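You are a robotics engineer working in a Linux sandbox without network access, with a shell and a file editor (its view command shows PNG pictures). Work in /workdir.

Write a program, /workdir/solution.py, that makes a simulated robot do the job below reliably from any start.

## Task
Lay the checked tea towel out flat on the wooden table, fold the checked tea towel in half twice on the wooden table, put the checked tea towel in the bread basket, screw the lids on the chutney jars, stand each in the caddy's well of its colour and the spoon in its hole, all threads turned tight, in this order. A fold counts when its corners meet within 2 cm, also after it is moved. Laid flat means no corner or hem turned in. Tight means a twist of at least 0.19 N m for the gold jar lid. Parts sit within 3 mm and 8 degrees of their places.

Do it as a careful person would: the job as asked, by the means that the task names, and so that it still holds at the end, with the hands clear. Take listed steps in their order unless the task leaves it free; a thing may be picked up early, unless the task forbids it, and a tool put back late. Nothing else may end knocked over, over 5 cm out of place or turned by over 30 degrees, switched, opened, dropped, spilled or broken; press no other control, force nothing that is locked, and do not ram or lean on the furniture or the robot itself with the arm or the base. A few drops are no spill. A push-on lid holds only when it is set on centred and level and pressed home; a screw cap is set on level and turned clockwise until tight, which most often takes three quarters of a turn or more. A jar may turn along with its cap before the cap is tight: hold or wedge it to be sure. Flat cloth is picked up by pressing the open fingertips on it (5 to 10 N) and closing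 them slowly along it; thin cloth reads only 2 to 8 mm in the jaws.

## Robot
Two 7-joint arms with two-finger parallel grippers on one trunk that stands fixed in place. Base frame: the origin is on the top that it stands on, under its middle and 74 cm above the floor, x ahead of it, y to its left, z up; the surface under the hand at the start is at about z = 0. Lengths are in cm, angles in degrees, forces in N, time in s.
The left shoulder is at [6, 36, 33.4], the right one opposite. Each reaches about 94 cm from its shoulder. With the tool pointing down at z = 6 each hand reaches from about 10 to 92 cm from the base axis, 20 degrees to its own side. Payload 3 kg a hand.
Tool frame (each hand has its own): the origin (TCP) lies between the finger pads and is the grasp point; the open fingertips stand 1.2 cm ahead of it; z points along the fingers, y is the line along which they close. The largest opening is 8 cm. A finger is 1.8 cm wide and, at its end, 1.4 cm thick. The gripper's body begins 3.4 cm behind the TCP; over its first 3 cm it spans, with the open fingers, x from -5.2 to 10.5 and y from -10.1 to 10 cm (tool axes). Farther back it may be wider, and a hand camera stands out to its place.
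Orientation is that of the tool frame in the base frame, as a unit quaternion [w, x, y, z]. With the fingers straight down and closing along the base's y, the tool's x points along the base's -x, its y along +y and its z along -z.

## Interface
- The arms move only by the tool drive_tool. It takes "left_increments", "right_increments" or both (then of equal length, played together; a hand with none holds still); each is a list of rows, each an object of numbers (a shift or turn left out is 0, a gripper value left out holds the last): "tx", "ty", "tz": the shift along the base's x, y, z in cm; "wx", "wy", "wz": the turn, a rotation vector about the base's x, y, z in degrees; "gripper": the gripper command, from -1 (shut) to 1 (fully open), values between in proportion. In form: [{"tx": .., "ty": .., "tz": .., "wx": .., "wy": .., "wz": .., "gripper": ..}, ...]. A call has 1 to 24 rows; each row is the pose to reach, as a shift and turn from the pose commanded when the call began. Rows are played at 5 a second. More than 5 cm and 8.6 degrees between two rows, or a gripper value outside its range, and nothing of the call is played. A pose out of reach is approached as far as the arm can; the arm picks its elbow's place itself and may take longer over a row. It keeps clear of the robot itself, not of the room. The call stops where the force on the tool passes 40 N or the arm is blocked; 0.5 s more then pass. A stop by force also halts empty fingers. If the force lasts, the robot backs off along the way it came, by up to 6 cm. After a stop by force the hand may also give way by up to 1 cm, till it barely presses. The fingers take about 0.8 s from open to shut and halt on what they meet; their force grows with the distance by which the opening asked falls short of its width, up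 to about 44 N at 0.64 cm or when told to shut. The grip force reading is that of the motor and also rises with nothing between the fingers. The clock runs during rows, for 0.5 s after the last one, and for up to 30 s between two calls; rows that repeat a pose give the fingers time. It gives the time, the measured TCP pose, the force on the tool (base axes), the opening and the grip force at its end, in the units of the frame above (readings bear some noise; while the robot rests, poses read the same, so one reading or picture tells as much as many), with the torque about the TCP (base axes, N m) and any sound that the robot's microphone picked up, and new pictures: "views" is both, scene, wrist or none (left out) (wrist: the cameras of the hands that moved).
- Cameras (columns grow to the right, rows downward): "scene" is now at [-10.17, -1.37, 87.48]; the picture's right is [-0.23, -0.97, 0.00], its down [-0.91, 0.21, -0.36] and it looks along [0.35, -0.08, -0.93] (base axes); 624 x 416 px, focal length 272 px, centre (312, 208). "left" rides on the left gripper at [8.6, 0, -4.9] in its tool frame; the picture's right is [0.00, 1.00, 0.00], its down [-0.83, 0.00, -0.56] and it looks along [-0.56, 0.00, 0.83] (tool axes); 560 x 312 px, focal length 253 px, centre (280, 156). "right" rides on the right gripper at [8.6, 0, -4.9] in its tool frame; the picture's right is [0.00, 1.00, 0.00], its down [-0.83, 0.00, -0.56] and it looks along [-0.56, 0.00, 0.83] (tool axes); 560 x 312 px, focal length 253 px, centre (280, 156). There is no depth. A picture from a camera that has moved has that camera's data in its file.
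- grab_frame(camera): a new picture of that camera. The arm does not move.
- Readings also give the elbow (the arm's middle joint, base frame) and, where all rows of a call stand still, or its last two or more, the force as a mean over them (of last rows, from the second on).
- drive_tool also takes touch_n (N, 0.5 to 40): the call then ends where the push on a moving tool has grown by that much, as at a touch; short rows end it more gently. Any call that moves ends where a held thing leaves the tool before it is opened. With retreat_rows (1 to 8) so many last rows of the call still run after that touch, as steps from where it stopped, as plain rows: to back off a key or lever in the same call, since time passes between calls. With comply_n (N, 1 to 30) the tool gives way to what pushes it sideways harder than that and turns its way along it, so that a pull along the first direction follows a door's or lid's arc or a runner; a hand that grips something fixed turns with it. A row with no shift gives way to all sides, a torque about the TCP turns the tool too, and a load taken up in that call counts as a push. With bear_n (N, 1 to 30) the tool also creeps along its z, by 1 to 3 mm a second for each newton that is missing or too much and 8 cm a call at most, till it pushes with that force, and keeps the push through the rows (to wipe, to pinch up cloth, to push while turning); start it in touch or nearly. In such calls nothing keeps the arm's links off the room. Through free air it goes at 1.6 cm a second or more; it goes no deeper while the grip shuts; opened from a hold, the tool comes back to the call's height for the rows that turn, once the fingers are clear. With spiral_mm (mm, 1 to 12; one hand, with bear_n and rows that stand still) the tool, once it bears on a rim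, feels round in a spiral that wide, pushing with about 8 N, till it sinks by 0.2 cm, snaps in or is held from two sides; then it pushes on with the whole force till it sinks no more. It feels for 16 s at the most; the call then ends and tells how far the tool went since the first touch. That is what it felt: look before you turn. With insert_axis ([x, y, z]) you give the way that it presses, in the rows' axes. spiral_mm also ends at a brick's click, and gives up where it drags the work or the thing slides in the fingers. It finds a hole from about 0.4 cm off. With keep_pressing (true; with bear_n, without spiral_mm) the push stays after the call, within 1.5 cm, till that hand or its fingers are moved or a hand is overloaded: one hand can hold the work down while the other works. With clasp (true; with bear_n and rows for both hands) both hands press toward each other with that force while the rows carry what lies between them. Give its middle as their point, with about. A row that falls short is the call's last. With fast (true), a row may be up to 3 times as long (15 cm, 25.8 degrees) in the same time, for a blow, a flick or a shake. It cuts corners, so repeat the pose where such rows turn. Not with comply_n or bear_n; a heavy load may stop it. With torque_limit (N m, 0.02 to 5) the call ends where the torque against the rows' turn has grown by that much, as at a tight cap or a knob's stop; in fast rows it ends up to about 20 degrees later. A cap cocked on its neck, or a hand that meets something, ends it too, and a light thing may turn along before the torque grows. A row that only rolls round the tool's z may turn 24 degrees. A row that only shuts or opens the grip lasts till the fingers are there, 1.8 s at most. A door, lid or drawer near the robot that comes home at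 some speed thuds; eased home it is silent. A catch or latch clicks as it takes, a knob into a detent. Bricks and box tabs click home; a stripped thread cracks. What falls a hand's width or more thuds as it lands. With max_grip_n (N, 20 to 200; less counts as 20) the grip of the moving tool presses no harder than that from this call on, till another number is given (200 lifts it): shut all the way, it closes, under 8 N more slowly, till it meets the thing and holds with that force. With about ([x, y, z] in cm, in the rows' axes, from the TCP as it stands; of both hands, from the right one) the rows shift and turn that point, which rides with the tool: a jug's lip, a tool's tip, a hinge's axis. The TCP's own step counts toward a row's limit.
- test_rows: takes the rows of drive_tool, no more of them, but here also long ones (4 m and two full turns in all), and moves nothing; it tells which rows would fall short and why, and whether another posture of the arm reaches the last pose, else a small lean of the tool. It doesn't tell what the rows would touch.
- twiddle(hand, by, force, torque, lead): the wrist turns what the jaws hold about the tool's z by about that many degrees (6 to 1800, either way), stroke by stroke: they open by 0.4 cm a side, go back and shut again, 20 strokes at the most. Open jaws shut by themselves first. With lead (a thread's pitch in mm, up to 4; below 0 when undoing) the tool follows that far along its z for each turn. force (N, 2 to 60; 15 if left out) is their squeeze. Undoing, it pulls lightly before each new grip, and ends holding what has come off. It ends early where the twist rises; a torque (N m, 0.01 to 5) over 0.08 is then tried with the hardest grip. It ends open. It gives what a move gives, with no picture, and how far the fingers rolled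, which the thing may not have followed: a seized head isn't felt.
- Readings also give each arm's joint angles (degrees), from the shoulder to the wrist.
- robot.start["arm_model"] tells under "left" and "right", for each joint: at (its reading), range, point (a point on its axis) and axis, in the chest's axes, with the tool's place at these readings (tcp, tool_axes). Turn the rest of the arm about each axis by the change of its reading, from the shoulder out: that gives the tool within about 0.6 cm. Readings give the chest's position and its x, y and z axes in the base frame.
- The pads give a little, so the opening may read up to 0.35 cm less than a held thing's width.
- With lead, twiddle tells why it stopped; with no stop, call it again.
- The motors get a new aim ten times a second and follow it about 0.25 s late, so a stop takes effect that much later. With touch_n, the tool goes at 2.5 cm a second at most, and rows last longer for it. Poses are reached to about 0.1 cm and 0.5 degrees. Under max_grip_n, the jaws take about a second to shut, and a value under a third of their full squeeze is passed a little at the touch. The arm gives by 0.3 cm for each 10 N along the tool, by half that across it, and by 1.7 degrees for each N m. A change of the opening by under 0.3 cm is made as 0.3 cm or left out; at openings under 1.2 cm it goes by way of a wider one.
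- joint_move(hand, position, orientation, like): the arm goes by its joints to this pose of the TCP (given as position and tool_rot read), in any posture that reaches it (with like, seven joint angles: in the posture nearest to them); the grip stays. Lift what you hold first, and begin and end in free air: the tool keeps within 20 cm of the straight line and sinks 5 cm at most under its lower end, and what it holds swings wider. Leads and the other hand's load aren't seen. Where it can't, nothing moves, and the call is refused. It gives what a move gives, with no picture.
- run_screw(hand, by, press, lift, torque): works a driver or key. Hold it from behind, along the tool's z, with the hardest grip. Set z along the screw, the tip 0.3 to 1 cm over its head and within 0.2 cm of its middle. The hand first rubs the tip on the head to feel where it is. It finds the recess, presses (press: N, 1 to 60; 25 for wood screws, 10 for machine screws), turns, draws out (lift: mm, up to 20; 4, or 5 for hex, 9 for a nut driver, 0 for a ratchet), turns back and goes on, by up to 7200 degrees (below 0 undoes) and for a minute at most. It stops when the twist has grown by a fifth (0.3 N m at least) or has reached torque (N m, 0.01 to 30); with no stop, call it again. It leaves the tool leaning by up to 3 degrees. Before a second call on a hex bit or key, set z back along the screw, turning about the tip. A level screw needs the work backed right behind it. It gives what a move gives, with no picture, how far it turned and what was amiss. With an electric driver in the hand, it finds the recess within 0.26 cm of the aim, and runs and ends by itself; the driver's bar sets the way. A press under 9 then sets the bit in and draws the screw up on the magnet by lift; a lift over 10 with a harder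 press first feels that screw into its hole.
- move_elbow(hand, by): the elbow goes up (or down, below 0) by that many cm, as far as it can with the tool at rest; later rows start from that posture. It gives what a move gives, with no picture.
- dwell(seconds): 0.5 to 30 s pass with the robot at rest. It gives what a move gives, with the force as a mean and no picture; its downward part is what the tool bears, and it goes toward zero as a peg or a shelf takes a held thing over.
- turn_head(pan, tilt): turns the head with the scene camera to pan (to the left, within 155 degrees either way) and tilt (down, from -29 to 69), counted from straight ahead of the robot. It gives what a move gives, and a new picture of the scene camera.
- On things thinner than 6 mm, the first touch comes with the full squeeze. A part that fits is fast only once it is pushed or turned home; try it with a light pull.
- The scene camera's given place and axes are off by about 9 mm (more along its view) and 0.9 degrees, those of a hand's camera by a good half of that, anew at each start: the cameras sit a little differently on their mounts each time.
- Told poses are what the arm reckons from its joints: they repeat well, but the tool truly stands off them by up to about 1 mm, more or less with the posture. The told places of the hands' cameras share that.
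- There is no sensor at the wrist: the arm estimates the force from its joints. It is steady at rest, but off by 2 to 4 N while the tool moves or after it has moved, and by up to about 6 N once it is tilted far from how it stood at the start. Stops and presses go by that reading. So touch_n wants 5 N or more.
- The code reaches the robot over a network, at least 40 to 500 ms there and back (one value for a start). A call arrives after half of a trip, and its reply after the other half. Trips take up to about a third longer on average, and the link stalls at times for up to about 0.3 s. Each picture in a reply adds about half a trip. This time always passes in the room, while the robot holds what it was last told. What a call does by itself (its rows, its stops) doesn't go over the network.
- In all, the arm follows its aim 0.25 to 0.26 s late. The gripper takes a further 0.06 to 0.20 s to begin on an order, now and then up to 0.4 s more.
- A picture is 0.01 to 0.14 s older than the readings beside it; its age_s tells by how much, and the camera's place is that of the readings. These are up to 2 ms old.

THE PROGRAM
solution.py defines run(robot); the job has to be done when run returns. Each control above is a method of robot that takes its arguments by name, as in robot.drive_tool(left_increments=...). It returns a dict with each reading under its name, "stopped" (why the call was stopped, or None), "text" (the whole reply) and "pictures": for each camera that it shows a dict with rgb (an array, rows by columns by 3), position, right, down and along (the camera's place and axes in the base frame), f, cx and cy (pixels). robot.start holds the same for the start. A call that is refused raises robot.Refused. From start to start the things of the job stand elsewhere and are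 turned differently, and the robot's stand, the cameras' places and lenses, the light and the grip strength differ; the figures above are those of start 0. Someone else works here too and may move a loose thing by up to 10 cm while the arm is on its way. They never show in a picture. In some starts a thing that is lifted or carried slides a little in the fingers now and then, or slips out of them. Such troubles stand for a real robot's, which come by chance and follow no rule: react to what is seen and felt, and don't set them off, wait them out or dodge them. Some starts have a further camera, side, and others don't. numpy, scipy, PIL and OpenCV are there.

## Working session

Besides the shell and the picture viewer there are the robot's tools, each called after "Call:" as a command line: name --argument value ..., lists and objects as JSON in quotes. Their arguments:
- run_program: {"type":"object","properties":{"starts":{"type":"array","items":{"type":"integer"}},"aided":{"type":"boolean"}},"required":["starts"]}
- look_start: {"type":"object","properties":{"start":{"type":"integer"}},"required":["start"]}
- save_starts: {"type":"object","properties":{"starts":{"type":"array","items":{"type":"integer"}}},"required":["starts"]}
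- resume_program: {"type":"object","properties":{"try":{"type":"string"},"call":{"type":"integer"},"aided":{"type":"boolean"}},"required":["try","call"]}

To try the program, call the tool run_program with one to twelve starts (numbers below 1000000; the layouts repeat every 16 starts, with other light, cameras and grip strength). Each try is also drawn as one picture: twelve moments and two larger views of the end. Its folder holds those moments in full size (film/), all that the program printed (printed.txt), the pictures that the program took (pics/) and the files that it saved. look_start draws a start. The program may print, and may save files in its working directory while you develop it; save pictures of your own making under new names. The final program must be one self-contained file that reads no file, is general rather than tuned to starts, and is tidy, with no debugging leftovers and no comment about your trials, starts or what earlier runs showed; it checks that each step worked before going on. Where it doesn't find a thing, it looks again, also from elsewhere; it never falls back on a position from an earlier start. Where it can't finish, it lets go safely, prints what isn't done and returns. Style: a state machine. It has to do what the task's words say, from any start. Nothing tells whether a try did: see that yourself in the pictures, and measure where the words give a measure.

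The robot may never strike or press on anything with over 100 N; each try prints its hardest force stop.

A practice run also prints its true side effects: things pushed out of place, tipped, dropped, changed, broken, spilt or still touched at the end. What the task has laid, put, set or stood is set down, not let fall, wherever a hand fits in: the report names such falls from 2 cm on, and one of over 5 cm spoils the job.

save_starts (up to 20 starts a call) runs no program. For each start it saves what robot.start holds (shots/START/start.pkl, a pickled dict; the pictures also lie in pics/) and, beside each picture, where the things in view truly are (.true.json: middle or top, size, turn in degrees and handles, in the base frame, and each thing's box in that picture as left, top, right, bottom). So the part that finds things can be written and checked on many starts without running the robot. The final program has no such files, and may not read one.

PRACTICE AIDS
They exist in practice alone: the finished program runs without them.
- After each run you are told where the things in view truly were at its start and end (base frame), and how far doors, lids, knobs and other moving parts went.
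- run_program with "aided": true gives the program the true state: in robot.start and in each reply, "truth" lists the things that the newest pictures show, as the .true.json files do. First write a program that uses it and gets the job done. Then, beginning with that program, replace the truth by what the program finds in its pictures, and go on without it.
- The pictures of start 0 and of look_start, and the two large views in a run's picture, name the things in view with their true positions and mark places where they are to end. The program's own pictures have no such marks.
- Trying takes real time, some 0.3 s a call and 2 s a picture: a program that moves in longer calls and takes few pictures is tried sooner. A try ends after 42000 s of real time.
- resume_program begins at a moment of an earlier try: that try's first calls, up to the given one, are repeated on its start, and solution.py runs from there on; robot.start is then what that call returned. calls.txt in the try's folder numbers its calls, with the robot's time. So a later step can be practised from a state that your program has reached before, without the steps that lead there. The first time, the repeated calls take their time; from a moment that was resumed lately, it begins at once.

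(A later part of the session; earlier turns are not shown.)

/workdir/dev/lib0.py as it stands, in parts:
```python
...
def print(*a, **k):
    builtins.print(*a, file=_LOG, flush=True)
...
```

```bash
cd /workdir; cat src/g_towel.py; cat dev/c1.py dev/dbg.py dev/build.sh
```

```text
# ---------------------------------------------------------------- the towel

CLEAR_AREA = vec(57.0, 28.3)  # the middle of the free part of the table that both hands reach
HANG_HEIGHT = 53.0
EDGE_INSET = 3.9  # how far inside an edge the inner finger is set
CRUMPLED, FLAT, HALVED, QUARTERED, IN_BASKET = range(5)


def abreast(span, stations):
    """Paths for both hands side by side along y, from stations (x, y of the middle, z, tilt toward +x, lean).

    The lean tips the right hand, and with it its camera, over the towel and away from what stands beside it.
    """
    return {"left": [pose((x, y + span / 2), z, -90, 0, tilt) for x, y, z, tilt, _ in stations],
            "right": [pose((x, y - span / 2), z, 90, -lean, -tilt) for x, y, z, tilt, lean in stations]}


def hanging_from(xy, z=HANG_HEIGHT):
    """The left hand's pose for holding the towel up over a place, leaning outward to keep the wrist low."""
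    return pose(xy, z, heading(np.asarray(xy) - SHOULDER["left"]), 50 * z / HANG_HEIGHT)


class TowelWork:
    """States for the towel. Each one returns the state that follows.

    The towel is hung from one corner to find the opposite one, stretched between these two to bring
    out a third, and spread from a long edge. It is folded by lifting it at the crease to be, so that
    both halves hang alike, and dragging it down onto the table.
    """

    def __init__(self, worker):
        self.worker = worker
        self.stage = CRUMPLED
        self.place = CLEAR_AREA  # where the towel was last seen
        self.towel = None
        self.box = None
        self.smoothed = 0

    def undone(self):
        return ["laying the towel flat", "folding the towel once", "folding the towel again",
                "putting the towel in the basket"][self.stage:]

    # ---- looking

    def look(self, hand, xy, height, reach=32.0):
        """The towel as seen from above a place."""
        outward = heading(xy - SHOULDER[hand])
        yaws = [0.0] if norm(xy - CLEAR_AREA) < 1 else outward + vec(0, -40, 40)
        self.worker.travel(hand, [view_pose(xy - height * math.tan(math.radians(27.5 + lean)) * toward(yaw), height, yaw, lean)
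                                  for lean in (-18.5, -5, 10) for yaw in yaws], over=14.0)
        return Towel(self.worker.view(hand), xy, reach)

    def find_towel(self):
        """Looks from one place after another till a picture shows all of the towel."""
        self.worker.park("right")
        places = [self.place, CLEAR_AREA, vec(35, 0), vec(28, -22), vec(30, 30)]
        for _ in range(8):
            xy = places.pop(0)
            with contextlib.suppress(OutOfReach):
                towel = self.look("left", CLEAR_AREA if norm(xy - CLEAR_AREA) < 12 else xy, 47 if xy[1] > 0 else 38)
                if towel.found and towel.area > 60:
                    self.towel, self.place = towel, towel.centre
                    if towel.whole or norm(towel.centre - xy) < 3:
                        return towel
                    places.insert(0, towel.centre)
            places.append(xy)
        raise Setback("the towel is not to be seen")

    def confirm(self, hand, corner):
        """The same corner as the hand's camera sees it from close by."""
        towel = Towel(self.worker.view(hand), corner.xy, 14.0)
        if not towel.found or np.linalg.norm(towel.outline - corner.xy, axis=1).min() > 2.5:
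            raise Setback("the towel is no longer where it was")
        return next((seen for seen in towel.corners() if norm(seen.xy - corner.xy) < 2.0), corner)

    # ---- handling

    def pinch_corner(self, hand, corner, yaw):
        """Pinches a corner across its axis, a little wider and farther in after each miss."""
        for opening in (5.0, 5.5, 6.0):
            def grasp(z):
                xy = corner.xy + (opening - 1.2) * toward(corner.inward)
                return pose(xy, z, nearest_turn(corner.inward, yaw, 180))

            self.worker.travel(hand, grasp(13), over=13, opening=opening)
            corner = self.confirm(hand, corner)
            if self.worker.pinch({hand: grasp(0)}, opening):
                return
        raise Setback("the towel's corner could not be pinched")

    def pinch_both(self, grasps, opening):
        """Pinches with both hands at once; a hand that misses tries again, wider."""
        for extra in (0.0, 0.5, 1.0):
            if self.worker.pinch(grasps, opening + extra):
                return
            grasps = {hand: p for hand, p in grasps.items() if not self.worker.has_cloth(hand)}
        raise Setback("the towel could not be pinched")

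    def tauten(self, longest):
        """Draws the left hand away from the right till the cloth pulls; returns how far apart they end."""
        worker = self.worker
        left, right = worker.pose("left"), worker.pose("right")
        if not worker.move(left=pose((left[0], right[1] + longest), *left[2:]), step=0.4, opening=0, touch_n=6):
            worker.move(left=shifted(worker.pose("left"), (0, -1.0)), opening=0)
        worker.check_cloth(*HANDS)
        return worker.pose("left")[1] - right[1]

    def near_edge(self, towel):
        """The two true corners of a long edge that faces the robot, the right one first, or None."""
        for right, left in itertools.permutations(towel.corners(), 2):
            along = heading(left.xy - right.xy)
            turns = (nearest_turn(right.inward - along + 45, 0), nearest_turn(left.inward - along + 135, 0))
            if (LENGTH - 3.5 < norm(left.xy - right.xy) < LENGTH + 1 and abs(along - 90) < 30
                    and max(map(abs, turns)) < 22 and right.xy[0] < 54):
                return right, left
        return None

    # ---- states

    def survey(self):
        towel = self.find_towel()
        self.stage = CRUMPLED
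        if self.near_edge(towel):
            return self.lay_flat
        return self.hang_from_corner

    def hang_from_corner(self):
        """Lifts the towel by one corner and trails it down, so that the opposite corner comes to lie at its end."""
        worker, towel = self.worker, self.towel
        corners = [corner for corner in towel.corners(0.6) if 42 < norm(corner.xy - SHOULDER["left"]) < 78]
        corner = corners[0] if corners else towel.tip(unit(CLEAR_AREA + vec(5, -10) - towel.centre))
        self.pinch_corner("left", corner, mid_yaw("left", corner.xy) + 30)
        start, held = vec(42, -14), worker.pose("left")
        over = np.clip(towel.centre, (34, -24), (49, 36))
        worker.carry(left=[at_height(held, 8), hanging_from((held[:2] + over) / 2, 26), hanging_from(over),
                           hanging_from((41, (over[1] + start[1]) / 2)), hanging_from(start)], step=4.0)
        worker.carry(left=[hanging_from((43, -8), 41), pose((46, 16), 27, -70, 20), pose((52, 47), 14, -90)], step=3.0)
        self.place = CLEAR_AREA
        return self.stretch_diagonal

    def stretch_diagonal(self):
        """Takes the towel's end with the right hand and lays it down from its diagonal, the side corners trailing."""
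        worker = self.worker
        towel = self.look("right", vec(47, 15), 32)
        if not towel.found:
            raise Setback("the towel's end is not to be seen")
        self.pinch_corner("right", towel.tip(vec(0, -1)), 90)
        worker.carry(**abreast(32, [(47, 27.5, 18, 0, 0), (47, 24, 31, 0, 0)]))
        span = self.tauten(45)
        y = 8.0 + span / 2
        worker.carry(**abreast(span, [(56, y, 31, 25, 15), (71, y, 31, 55, 15)]), step=4.0)
        paths = abreast(span, [(71, y, 25, 55, 20), (65, y, 21, 40, 20), (55, y, 12, 15, 15), (45, y, 4.5, 0, 5)])
        paths["left"].append(pose((41, 47), 3, -90))
        paths["right"].append(pose((40, 7), 3, 90))
        worker.carry(**paths, step=2.5)
        worker.release(["left"])
        return self.spread_from_edge

    def spread_from_edge(self):
        """Takes the corner that shares a long edge with the held one, and spreads the towel away from the robot."""
        worker = self.worker
        self.towel = towel = self.look("left", CLEAR_AREA, 47)
        held = worker.pose("right")[:2]
        corners = [corner for corner in towel.corners() if 31.5 < norm(corner.xy - held) < 40
                   and corner.xy[0] > held[0] + 8] if towel.found else []
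        if not corners:
            worker.release(["right"])
            return self.survey
        self.pinch_corner("left", corners[0], -40)
        worker.carry(left=[at_height(worker.pose("left"), 8)], right=[pose((44, 10), 10, 90)])
        worker.carry(**abreast(28, [(48, 24.5, 22, 0, 0), (44, 24, 35, 0, 0)]))
        span = self.tauten(38.5)
        paths = abreast(span, [(40, 27.5, 35, 0, 0), (40, 27.5, 29, 0, 0), (60, 27.5, 22, 30, 15)])
        paths["left"] += [pose((62, 45), 20, -90, 0, 25), pose((68, 44), 12, -30, 15), pose((68, 44), 3.5, -30, 15)]
        paths["right"] += [pose((61, 16), 20, 80, -5, -25), pose((66, 18), 12, 50, 20), pose((66, 18), 3.5, 50, 20)]
        worker.carry(**paths)
        worker.release(HANDS)
        return self.survey

    def lay_flat(self):
        """Takes the clean near edge by both ends and lays the towel down toward the robot."""
        worker = self.worker
        corners = dict(zip(("right", "left"), self.near_edge(self.towel)))

        def grasp(hand, corner, z):
            side = 1 if hand == "right" else -1
            along, inward = corner.inward + 45 * side, corner.inward - 45 * side
            xy = corner.xy + 2.0 * toward(along) + (EDGE_INSET - 2.25) * toward(inward)
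            return pose(xy, z, nearest_turn(along, 90 * side))

        worker.move(**{hand: [at_height(grasp(hand, corner, 0), z) for z in (26, 13)]
                       for hand, corner in corners.items()}, opening=4.5)
        self.pinch_both({hand: grasp(hand, self.confirm(hand, corner), 0) for hand, corner in corners.items()}, 4.5)
        span, y = LENGTH - 4.2, CLEAR_AREA[1]
        worker.carry(**abreast(min(span, norm(worker.pose("left")[:2] - worker.pose("right")[:2])),
                               [(47, y, 18, 0, 0), (52, y, 33, 15, 15)]), step=4.0)
        worker.carry(**abreast(span, [(72, y, 33, 55, 15)]), step=4.0)
        worker.carry(**abreast(span, [(72, y, 29, 55, 15), (67, y, 26, 45, 15), (57, y, 16.5, 20, 10),
                                      (46, y, 5, 0, 0), (43, y, 1.75, 0, 0)]), step=2.5)
        worker.play({hand: [{"tx": -w / 2, "gripper": gripper_value(w)} for w in (0, 1.25, 2.5, 2.5)] for hand in HANDS})
        worker.release(HANDS, 2.5)
        self.smoothed = 0
        return self.smooth

    def smooth(self):
        """Slides the towel by its far edge, which draws out what is tucked under at the near one."""
        worker = self.worker
        box = self.box = self.find_towel().rectangle()[0]
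        press = pose(box.point(box.depth / 2 - 2.2, 0), 0, box.yaw, 15)
        press[2] = contact_height(press, 1) - 0.33
        worker.move(left=[at_height(press, 12), at_height(press, 3)], opening=8.0)
        worker.move(left=press, step=0.3)
        worker.play({"left": [dict(zip(ROW_KEYS, 0.7 * i * box.ahead)) for i in range(1, 6)]})
        worker.move(left=shifted(worker.pose("left"), (-1, 0), 10))
        self.smoothed += 1
        self.find_towel()
        return None

    def recover(self):
        """Lays down what the hands still hold, and gets them clear."""
        worker = self.worker
        for hand, end in (("right", pose((44, 12), 3.5, 90)), ("left", pose((52, 42), 3.5, -90))):
            if worker.has_cloth(hand) and worker.pose(hand)[2] > 6:
                self.place = CLEAR_AREA
                worker.move(**{hand: [at_height(end, min(worker.pose(hand)[2], 35)), end]}, step=3.0)
            if worker.pose(hand)[2] < 12:
                worker.release([hand])
MOUNTS = {}
def tw():
    t = true('towel'); return '' if not t else 'open %.2f top %.1f ' % (t[0]['lies_open'], t[0]['top_z']) + str(t[0]['own_corners']).replace(' ', '')
def instrument(w, T):
    _look = TowelWork.look
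    def look(self, hand, xy, *a, **k):
        r = _look(self, hand, xy, *a, **k); s = ''
        if r.found:
            b, st = r.rectangle(); s = '%s %.1fx%.1f y%.1f s%.2f e%.2f' % (b.centre, b.depth, b.breadth, b.yaw, st, r.evenness(b) if min(b.depth, b.breadth) > 8 else 0) + ' ' + ' '.join('(%.1f,%.1f|%.2f)' % (*c.xy, c.likeness) for c in r.corners(.6))
        log('   look', hand[0], r.found and r.whole, s, '\n        ', tw()); return r
    TowelWork.look = look
    _p = Worker.pinch
    def pinch(self, g, *a, **k):
        try: return _p(self, g, *a, **k)
        finally: log('   pinch', *['%s %s w%.2f' % (h[0], g[h][[0, 1, 3]], self.width(h)) for h in g])
    Worker.pinch = pinch
    _t = TowelWork.tauten
    def taut(self, l):
        r = _t(self, l); log('   taut %.1f' % r, w.force('left')); return r
    TowelWork.tauten = taut
def machine(w, T, state, limit=14, stop=()):
    n = 0
    while state and n < limit and state.__name__ not in stop:
        n += 1; log(state.__name__, w.reading['time_s'], 'call', NCALL[0])
        try: state = state()
        except Setback as e:
            log('SETBACK', e)
            try: T.recover()
            except Setback as e: log('SETBACK in recover', e)
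            state = T.survey
    log('end', w.reading['time_s'], 'call', NCALL[0], round(time.time() - _T0))
    pickle.dump(TRUTH.get('all'), open('truth.pkl', 'wb'))
def run(robot):
    w = Worker(robot); J = JarWork(w); T = TowelWork(w); instrument(w, T)
    J.calibrate_cameras(); log([l.mount for l in w.lenses.values()]); log('wood', [l.wood for l in w.lenses.values()])
    T.place = vec(26, -22)
    machine(w, T, T.survey, 13)


# ---- dev only
import builtins, time, json, pickle
_LOG = open('log.txt', 'a')
def log(*a): builtins.print(*a, file=_LOG, flush=True)
np.set_printoptions(precision=2, suppress=True, linewidth=200)
TRUTH = {}
_T0 = time.time()
_call = Arms.call
def _traced(self, name, **kw):
    out = _call(self, name, **kw)
    if out.get('truth'): TRUTH['now'] = out['truth']; TRUTH.setdefault('all', []).append((out.get('time_s'), out['truth']))
    if out.get('stopped') and 'as was asked' not in out['stopped']: log('  STOP', out['time_s'], out['stopped'][:140])
    return out
Arms.call = _traced
def true(name):
    return [t for t in TRUTH.get('now', []) if name in t['name']]
def st(a, h, tag):
    L = a.reading; log(tag, 't', L['time_s'], a.pose(h), 'F', L[h + '_ft_force'], 'Tz', L[h + '_torque'][2], 'w', L[h + '_width'], 'g', L[h + '_gripper_force'], 'j', [round(x) for x in L[h + '_joint angles']])
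def variant():
    f = '/workdir/dev/variant.txt'; k = int(open(f).read()); open(f, 'w').write(str(k + 1)); log('variant', k); return k
NCALL = [0]
def _count(robot_call):
    def f(self, *a, **k):
        NCALL[0] += 1; return robot_call(self, *a, **k)
    return f
Arms.call = _count(Arms.call); Arms.reaches = _count(Arms.reaches)
#!/bin/bash
cd /workdir; cat src/[a-y]_*.py dev/dbg.py "$@" > solution.py; python3 -m py_compile solution.py && (python3 -m pyflakes solution.py 2>/dev/null | head)
```

```bash
cd /workdir; for s in 1 4 5 13; do echo "== $s"; cut -c1-230 runs/056_start$s/log.txt; done; cat dev/v5.py; ls runs/056_start1 runs/056_start1/film
```

```text
== 1
[array([ 0.35,  0.21, -0.59, -0.5 ,  0.19,  0.02]), array([-0.2 ,  0.28, -1.23,  0.06,  0.05, -0.31])]
wood [array([0.33, 0.41], dtype=float32), array([0.32, 0.39], dtype=float32)]
survey 51.7 call 47
   look l True [ 24.12 -26.51] 23.8x18.4 y-25.5 s6.70 e0.15 (37.1,-20.5|0.87) (27.6,-40.5|0.82) (37.2,-33.4|0.61) 
         open 0.31 top 6.3 [[19.6,-16.6,0.1],[14.1,-22.2,2.0],[29.0,-35.4,0.3],[36.9,-20.6,0.1]]
hang_from_corner 55.8 call 50
   pinch l [  34.01  -22.5  -145.9 ] w0.21
stretch_diagonal 83.5 call 61
   look r False [47.82 21.2 ] 22.2x20.2 y-33.7 s5.35 e0.32 (51.4,5.3|0.89) (37.4,34.0|0.77) 
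         open 0.46 top 14.4 [[45.8,18.3,0.1],[51.2,5.5,0.5],[37.4,33.9,0.3],[52.6,49.9,14.4]]
   pinch r [ 50.58   9.11 100.39] w0.24
   taut 45.0 [-0.6 -1.5  0.3]
spread_from_edge 126.8 call 78
   look l True [49.66 28.87] 19.7x37.7 y-1.8 s8.39 e0.14 (63.7,32.1|0.89) (61.7,20.7|0.87) 
         open 0.52 top 3.9 [[61.7,20.8,0.1],[40.9,4.4,3.9],[63.4,32.1,0.1],[38.6,50.6,0.1]]
   pinch l [59.88 31.95  2.88] w0.26
   taut 27.7 [-0.5  1.9 -0.6]
survey 161.6 call 96
   look l True [60.24 32.45] 18.5x38.0 y7.4 s5.17 e0.30 (54.0,12.4|0.86) 
         open 0.52 top 4.3 [[53.8,12.5,0.1],[65.6,15.0,1.5],[69.9,42.1,0.1],[56.1,41.0,0.1]]
hang_from_corner 169.3 call 101
   pinch l [  55.97   15.49 -124.66] w0.26
stretch_diagonal 202.7 call 112
   look r False [48.6  23.91] 22.1x14.1 y-39.6 s4.92 e0.18 (52.8,11.1|0.88) 
         open 0.36 top 14.8 [[51.1,43.4,14.6],[50.5,29.5,0.3],[52.6,11.3,0.5],[47.0,21.9,0.3]]
   pinch r [52.3  15.03 95.22] w0.28
   taut 44.8 [-0.2 -7.8 -0.2]
spread_from_edge 240.6 call 129
   look l True [46.27 30.51] 15.0x39.2 y0.8 s9.65 e0.18 (59.3,25.1|0.87) 
         open 0.38 top 5.4 [[44.1,49.3,5.4],[51.4,35.8,2.1],[40.2,4.9,4.0],[59.1,25.1,0.1]]
survey 247.5 call 134
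   look l True [46.21 30.21] 15.1x39.5 y-0.3 s9.66 e0.15 (59.3,25.1|0.87) 
         open 0.39 top 5.4 [[44.1,49.2,5.4],[51.4,35.8,2.1],[37.1,4.8,1.0],[59.1,25.1,0.1]]
hang_from_corner 253.2 call 139
   pinch l [55.7  25.08  0.46] w0.21
stretch_diagonal 285.1 call 150
   look r False [47.87 21.91] 15.4x24.0 y3.4 s4.77 e0.20  
         open 0.36 top 14.2 [[42.9,16.1,0.3],[48.4,10.8,2.7],[44.7,24.4,1.1],[52.3,44.1,14.1]]
   pinch r [48.02 12.5  79.73] w0.00
   pinch r [48.11 12.99 79.73] w0.00
   pinch r [48.2  13.48 79.73] w0.19
   taut 43.0 [-0.8 -0.4 -0.5]
spread_from_edge 346.6 call 182
   look l False [47.52 24.58] 24.5x37.2 y-17.8 s7.91 e0.24 (65.3,38.2|0.87) 
         open 0.67 top 3.1 [[47.2,13.7,1.5],[48.9,7.4,0.3],[65.2,38.0,0.1],[36.1,44.9,0.1]]
survey 353.5 call 187
   look l False [47.47 24.47] 24.6x37.4 y-18.0 s8.24 e0.16 (65.3,38.2|0.87) 
         open 0.68 top 2.3 [[47.3,13.8,1.6],[48.9,7.4,0.4],[65.2,38.0,0.1],[36.1,44.9,0.1]]
   look l False [47.38 24.5 ] 24.8x37.4 y-18.0 s7.92 e0.11 (65.3,38.2|0.88) 
         open 0.68 top 2.3 [[47.3,13.8,1.6],[48.9,7.4,0.4],[65.2,38.0,0.1],[36.1,44.9,0.1]]
end 361.0 call 195 1383
== 4
[array([ 0.32, -0.12, -1.3 ,  0.32,  0.21, -0.39]), array([ 0.12, -0.32, -1.59,  0.63, -0.07, -0.16])]
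wood [array([0.33, 0.34], dtype=float32), array([0.32, 0.33], dtype=float32)]
survey 64.3 call 47
   look l False [ 24.01 -26.47] 23.8x18.3 y-25.6 s6.51 e0.14 (37.1,-20.5|0.88) (37.0,-33.4|0.62) 
         open 0.31 top 6.3 [[19.6,-16.6,0.1],[14.1,-22.2,2.0],[29.0,-35.4,0.3],[36.9,-20.6,0.1]]
   look l True [ 24.27 -26.32] 23.6x18.2 y-26.0 s6.50 e0.12 (37.2,-20.5|0.87) (27.7,-40.1|0.81) 
         open 0.31 top 6.3 [[19.6,-16.6,0.1],[14.1,-22.2,2.0],[29.0,-35.4,0.3],[36.9,-20.6,0.1]]
hang_from_corner 73.6 call 57
   pinch l [  33.93  -22.49 -145.43] w0.20
stretch_diagonal 105.7 call 68
   look r False [47.97 22.13] 31.9x15.9 y-39.6 s6.77 e0.34 (35.3,35.9|0.86) (58.0,6.5|0.82) 
         open 0.50 top 14.4 [[39.7,22.7,0.1],[57.9,6.9,0.1],[35.5,35.5,0.4],[52.5,50.0,14.4]]
   pinch r [ 56.04  10.25 118.29] w0.27
   taut 44.9 [ 1.4 -2.6 -1.7]
spread_from_edge 149.4 call 85
   look l True [48.78 27.91] 19.4x38.1 y-3.0 s8.73 e0.15 (61.1,20.2|0.88) (62.3,30.6|0.88) 
         open 0.50 top 4.0 [[61.2,20.4,0.1],[38.9,3.1,2.2],[62.1,30.7,0.1],[38.9,50.6,0.3]]
   pinch l [58.62 30.68  0.47] w0.28
   taut 27.2 [0.5 2.2 1.7]
survey 189.3 call 103
   look l True [60.31 31.8 ] 19.7x37.3 y9.2 s4.47 e0.26 (54.4,11.5|0.86) (68.5,50.5|0.70) 
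         open 0.54 top 4.7 [[54.6,11.7,0.1],[64.1,15.3,1.9],[69.4,41.0,2.4],[56.0,41.9,0.1]]
hang_from_corner 198.1 call 108
   pinch l [  56.6    14.64 -120.86] w0.24
stretch_diagonal 231.9 call 119
   look r False [44.93 24.12] 14.7x16.5 y-41.3 s3.68 e0.19 (43.0,13.1|0.86) 
         open 0.33 top 13.7 [[50.6,44.1,13.3],[48.4,30.1,0.4],[43.1,13.1,0.6],[48.5,22.0,0.2]]
   pinch r [43.5  17.   84.88] w0.27
   taut 44.9 [ 0.  -4.7  0. ]
spread_from_edge 277.5 call 136
   look l True [46.41 31.27] 13.6x41.1 y-1.9 s9.79 e0.19  
         open 0.36 top 3.7 [[42.4,53.0,2.6],[50.3,26.7,0.5],[39.2,3.2,3.6],[54.0,22.2,0.1]]
survey 285.6 call 141
   look l True [46.42 30.89] 13.7x41.5 y-2.4 s9.89 e0.12  
         open 0.36 top 2.9 [[42.3,53.3,2.3],[50.3,26.7,0.5],[40.5,3.3,2.3],[54.0,22.2,0.1]]
hang_from_corner 292.1 call 146
   pinch l [ 52.38  21.45 -30.22] w0.64
stretch_diagonal 322.5 call 157
   look r False [44.95 25.9 ] 24.3x14.0 y-39.6 s5.38 e0.12 (42.4,14.6|0.88) 
         open 0.44 top 15.1 [[49.2,20.8,1.0],[42.5,14.8,0.1],[53.1,30.0,0.3],[52.5,43.6,14.7]]
   pinch r [44.28 18.07 65.98] w0.22
   taut 44.9 [ 1.5 -4.7 -0.3]
spread_from_edge 364.4 call 174
   look l False [46.64 26.99] 16.7x33.7 y3.7 s4.95 e0.15 (59.5,35.5|0.88) 
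         open 0.44 top 3.0 [[51.7,16.1,1.2],[40.4,3.6,3.0],[59.4,35.3,0.2],[34.9,44.5,0.1]]
   pinch l [55.89 34.59 11.68] w0.28
   taut 28.1 [1.2 1.2 0.4]
survey 404.6 call 192
   look l True [67.58 34.06] 11.8x32.4 y19.2 s6.43 e0.15  
         open 0.28 top 4.4 [[69.5,33.4,0.1],[65.0,14.7,0.1],[70.7,40.4,0.6],[54.9,41.7,0.8]]
end 413.2 call 197 1578
== 5
[array([-0.45, -0.07, -0.61,  0.17,  0.25, -0.06]), array([ 0.15, -0.26, -1.11,  0.31,  0.19,  0.48])]
wood [array([0.34, 0.34], dtype=float32), array([0.33, 0.32], dtype=float32)]
survey 50.1 call 47
   look l False [ 24.26 -26.52] 24.1x18.2 y-24.7 s6.74 e0.14 (37.3,-20.4|0.87) 
         open 0.31 top 6.3 [[19.6,-16.6,0.1],[14.1,-22.2,2.0],[29.0,-35.4,0.3],[36.9,-20.6,0.1]]
   look l True [ 24.31 -26.33] 23.9x18.2 y-24.9 s6.71 e0.17 (37.2,-20.3|0.88) (28.0,-40.1|0.80) 
         open 0.31 top 6.3 [[19.6,-16.6,0.1],[14.1,-22.2,2.0],[29.0,-35.4,0.3],[36.9,-20.6,0.1]]
hang_from_corner 56.9 call 57
   pinch l [  34.02  -22.51 -144.63] w0.22
stretch_diagonal 84.9 call 68
   look r False [46.7  21.58] 20.6x18.7 y-40.4 s5.57 e0.41 (36.1,19.1|0.62) 
         open 0.38 top 14.5 [[47.0,17.8,0.1],[48.0,7.8,0.1],[39.7,30.0,0.3],[52.5,50.0,14.5]]
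   pinch r [49.06 10.58 95.72] w0.47
   taut 45.0 [-0.4 -2.1 -1.3]
spread_from_edge 128.0 call 85
   look l True [48.75 26.91] 19.1x38.7 y-1.4 s8.85 e0.16 (63.5,32.6|0.89) (59.5,19.5|0.89) 
         open 0.50 top 3.1 [[59.3,19.6,0.1],[40.0,5.4,2.5],[63.3,32.4,0.1],[38.5,50.6,0.1]]
   pinch l [59.8  31.9   9.84] w0.22
   taut 27.3 [-0.5 -0.6 -2.9]
survey 163.0 call 103
   look l True [61.8  29.81] 20.8x35.2 y9.8 s6.09 e0.22 (55.8,10.3|0.88) 
         open 0.54 top 3.6 [[55.5,10.3,0.1],[65.8,17.6,2.3],[69.5,39.4,1.5],[50.6,48.5,0.1]]
hang_from_corner 170.6 call 108
   pinch l [  57.41   13.56 -120.05] w0.25
stretch_diagonal 202.3 call 119
   look r False [43.27 24.63] 17.5x18.9 y-39.1 s4.65 e0.18 (36.3,16.0|0.63) 
         open 0.38 top 15.1 [[52.3,43.4,15.1],[55.0,31.6,1.1],[44.0,17.2,0.2],[50.8,28.5,0.1]]
   pinch r [38.66 18.97 50.95] w0.28
   taut 39.0 [ 1.  -3.8 -0.8]
spread_from_edge 236.5 call 136
   look l False [45.76 21.9 ] 20.5x32.8 y-11.0 s5.39 e0.16 (56.5,15.1|0.77) (60.6,30.9|0.71) 
         open 0.48 top 4.1 [[39.4,45.7,0.5],[59.5,30.4,1.1],[43.2,8.0,1.9],[56.5,15.2,0.3]]
survey 243.7 call 141
   look l False [46.01 22.57] 19.9x33.9 y-1.6 s5.88 e0.12 (56.6,15.2|0.77) (60.5,31.0|0.71) 
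         open 0.50 top 4.0 [[39.4,45.7,0.5],[59.5,30.4,1.1],[43.9,7.7,1.5],[56.6,15.3,0.6]]
   look l True [45.7  22.25] 20.8x32.8 y-9.6 s5.24 e0.16 (56.7,15.2|0.76) (60.7,31.0|0.72) 
         open 0.50 top 4.0 [[39.4,45.7,0.5],[59.5,30.4,1.1],[43.9,7.7,1.5],[56.6,15.3,0.6]]
hang_from_corner 251.4 call 149
   pinch l [52.8  15.28 -1.61] w0.22
stretch_diagonal 279.0 call 160
   look r False [45.49 25.42] 27.0x14.2 y-41.1 s4.89 e0.16  
         open 0.45 top 14.7 [[44.1,20.4,0.5],[46.4,12.5,1.2],[47.3,29.6,0.2],[51.6,44.2,14.7]]
   pinch r [47.67 15.95 76.42] w0.19
   taut 43.7 [ 1.5 -4.4 -0.9]
spread_from_edge 317.4 call 178
   look l False [48.87 24.87] 18.6x40.2 y-1.3 s9.99 e0.18 (61.2,34.1|0.87) (62.1,20.9|0.86) 
         open 0.50 top 3.8 [[61.7,21.0,0.1],[39.1,4.5,3.8],[60.9,33.9,0.1],[39.0,43.0,2.1]]
   pinch l [57.53 33.46  5.05] w0.25
   taut 27.6 [-0.9 -2.4 -1.9]
survey 356.6 call 196
   look l True [64.65 32.2 ] 13.5x32.2 y0.1 s7.29 e0.20  
         open 0.28 top 4.4 [[62.9,39.1,0.1],[63.4,14.9,1.0],[71.4,39.8,0.7],[59.2,41.2,0.3]]
end 364.4 call 201 1466
== 13
[array([-0.04, -0.62,  1.38, -0.04,  0.51,  0.09]), array([0.56, 0.15, 0.71, 0.44, 0.14, 1.12])]
wood [array([0.32, 0.33], dtype=float32), array([0.29, 0.29], dtype=float32)]
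survey 61.1 call 47
   look l False [ 24.56 -26.65] 23.1x18.2 y-24.9 s5.75 e0.14 (37.3,-20.5|0.87) (37.3,-33.8|0.61) 
         open 0.31 top 6.3 [[19.6,-16.6,0.1],[14.1,-22.2,2.0],[29.0,-35.4,0.3],[36.9,-20.6,0.1]]
   look l False [ 24.32 -26.41] 23.9x18.4 y-25.7 s6.60 e0.14 (37.3,-20.4|0.86) (27.8,-40.4|0.82) 
         open 0.31 top 6.3 [[19.6,-16.6,0.1],[14.1,-22.2,2.0],[29.0,-35.4,0.3],[36.9,-20.6,0.1]]
hang_from_corner 69.9 call 57
SETBACK the left hand cannot reach [34.1, -22.5, 13.0, -147.7, 0.0, 0.0]
survey 73.0 call 59
   look l False [ 24.35 -26.24] 24.0x17.9 y-25.9 s6.55 e0.18 (37.3,-20.4|0.87) (27.8,-40.5|0.82) 
         open 0.31 top 6.3 [[19.6,-16.6,0.1],[14.1,-22.2,2.0],[29.0,-35.4,0.3],[36.9,-20.6,0.1]]
hang_from_corner 75.8 call 66
   pinch l [  33.98  -22.49 -146.13] w0.22
stretch_diagonal 106.9 call 77
   look r False [47.3  20.18] 19.1x20.2 y-32.6 s5.00 e0.17 (49.7,6.2|0.89) 
         open 0.38 top 14.5 [[48.6,17.5,0.1],[49.7,6.5,0.6],[47.5,40.6,0.3],[52.5,49.9,14.5]]
   pinch r [ 48.83  10.03 103.7 ] w0.25
   taut 44.9 [-1.4 -1.4  0.7]
spread_from_edge 149.5 call 94
   look l True [49.84 28.99] 19.6x37.9 y-1.0 s8.53 e0.17 (63.7,32.1|0.89) (62.0,20.8|0.88) 
         open 0.52 top 4.1 [[62.0,21.0,0.1],[40.2,4.3,4.1],[63.5,32.1,0.1],[38.8,50.7,0.1]]
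   pinch l [59.88 32.   -0.57] w0.28
   taut 28.2 [-2.2  1.7 -0.1]
survey 187.5 call 112
   look l True [61.5  30.37] 20.7x35.4 y7.3 s3.34 e0.31 (54.1,11.4|0.89) 
         open 0.55 top 3.7 [[54.2,11.6,0.1],[68.1,14.5,0.1],[65.5,39.2,1.4],[53.9,45.6,0.1]]
hang_from_corner 196.0 call 117
   pinch l [  56.36   14.59 -126.66] w0.28
stretch_diagonal 234.3 call 128
   look r False [43.9  24.14] 16.5x18.3 y-40.6 s5.52 e0.17 (40.5,12.7|0.88) 
         open 0.44 top 14.8 [[52.9,43.8,14.8],[61.7,34.3,1.2],[40.7,12.7,0.1],[57.6,21.9,0.1]]
   pinch r [40.25 16.45 95.37] w0.31
   taut 44.8 [-0.1 -4.6  1.2]
spread_from_edge 275.3 call 145
   look l True [47.62 30.71] 17.8x37.9 y0.8 s8.05 e0.14 (58.6,21.2|0.87) (61.1,34.1|0.86) 
         open 0.50 top 2.8 [[38.4,54.0,1.4],[60.9,34.1,1.2],[40.5,3.0,1.9],[58.5,21.2,0.1]]
   pinch l [57.76 33.77  2.63] w0.22
   taut 32.0 [-2.   0.4  0.9]
survey 321.1 call 163
   look l True [59.55 30.78] 22.0x36.5 y1.7 s3.64 e0.30 (48.6,49.6|0.88) (51.0,9.3|0.82) 
         open 0.62 top 4.8 [[48.7,49.4,0.3],[72.3,43.3,0.1],[64.9,14.7,2.0],[51.4,10.0,1.5]]
lay_flat 329.6 call 168
   pinch r [ 52.1   12.19 104.58] w0.19 l [ 50.12  47.25 -94.54] w0.28
smooth 360.3 call 181
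   look l True [55.9  27.99] 31.2x39.5 y-0.3 s0.68 e0.89 (40.0,8.7|0.88) (71.4,47.4|0.86) (71.3,7.8|0.79) (40.0,47.7|0.76) 
         open 0.97 top 1.5 [[40.3,47.7,0.1],[71.4,47.3,0.1],[71.3,7.9,0.4],[40.5,9.4,1.5]]
   look l True [59.09 27.87] 31.6x39.1 y-0.4 s0.81 e0.90 (42.9,8.8|0.88) (74.4,47.4|0.86) (74.4,7.7|0.81) (43.2,47.3|0.77) 
         open 0.98 top 1.5 [[43.3,47.2,0.1],[74.5,47.2,0.1],[74.2,7.8,0.4],[43.3,9.5,1.5]]
end 380.9 call 193 1377
# usage: v5.py rundir... : maps of all towel pictures with truth
exec(open('/workdir/dev/v4.py').read().split("if __name__")[0])
import sys
ims=[];lab=[]
for d in sys.argv[1:]:
    d,*sel=d.split(':'); P=pics('runs/'+d); 
    try: L=lenses('runs/'+d,P)
    except Exception: L={h:Lens() for h in HANDS}
    for n,p,t in P:
        k=int(n.split('_')[0])
        if 'scene' in n or (sel and not any(int(a.split('-')[0])<=k<=int(a.split('-')[-1]) for a in sel[0].split(','))) or (not sel and k<48): continue
        v=View(p,L[n.split('_')[1]]); c=v.ground(vec(280,115),0); tw=tt(t or [],'towel')
        lo,hi=((34,-2),(80,52)) if c[1]>0 else (vec(28,-24)-(23,27),vec(28,-24)+(23,27))
        T=Towel(v,(vec(*lo)+hi)/2); ims.append(draw(v,T,lo,hi,.18,tw[0]['own_corners'] if tw else None,.5)); lab.append(d[-2:]+' '+n)
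grid(ims,5,'/tmp/m.png',lab)
runs/056_start1:
calls.txt
film
film.png
log.txt
pics
printed.txt
solution.py
truth.pkl

runs/056_start1/film:
00_0s.png
01_19s.png
02_43s.png
03_62s.png
04_82s.png
05_105s.png
06_138s.png
07_167s.png
08_202s.png
09_245s.png
10_308s.png
11_361s.png
```

```bash
cd /workdir; python3 dev/v5.py 056_start1 056_start13; python3 -c "
from PIL import Image; print(Image.open('/tmp/m.png').size)"
```

```text
(1280, 2700)<string>:6: RuntimeWarning: divide by zero encountered in divide
<string>:6: RuntimeWarning: invalid value encountered in divide
<string>:6: RuntimeWarning: invalid value encountered in cast
```

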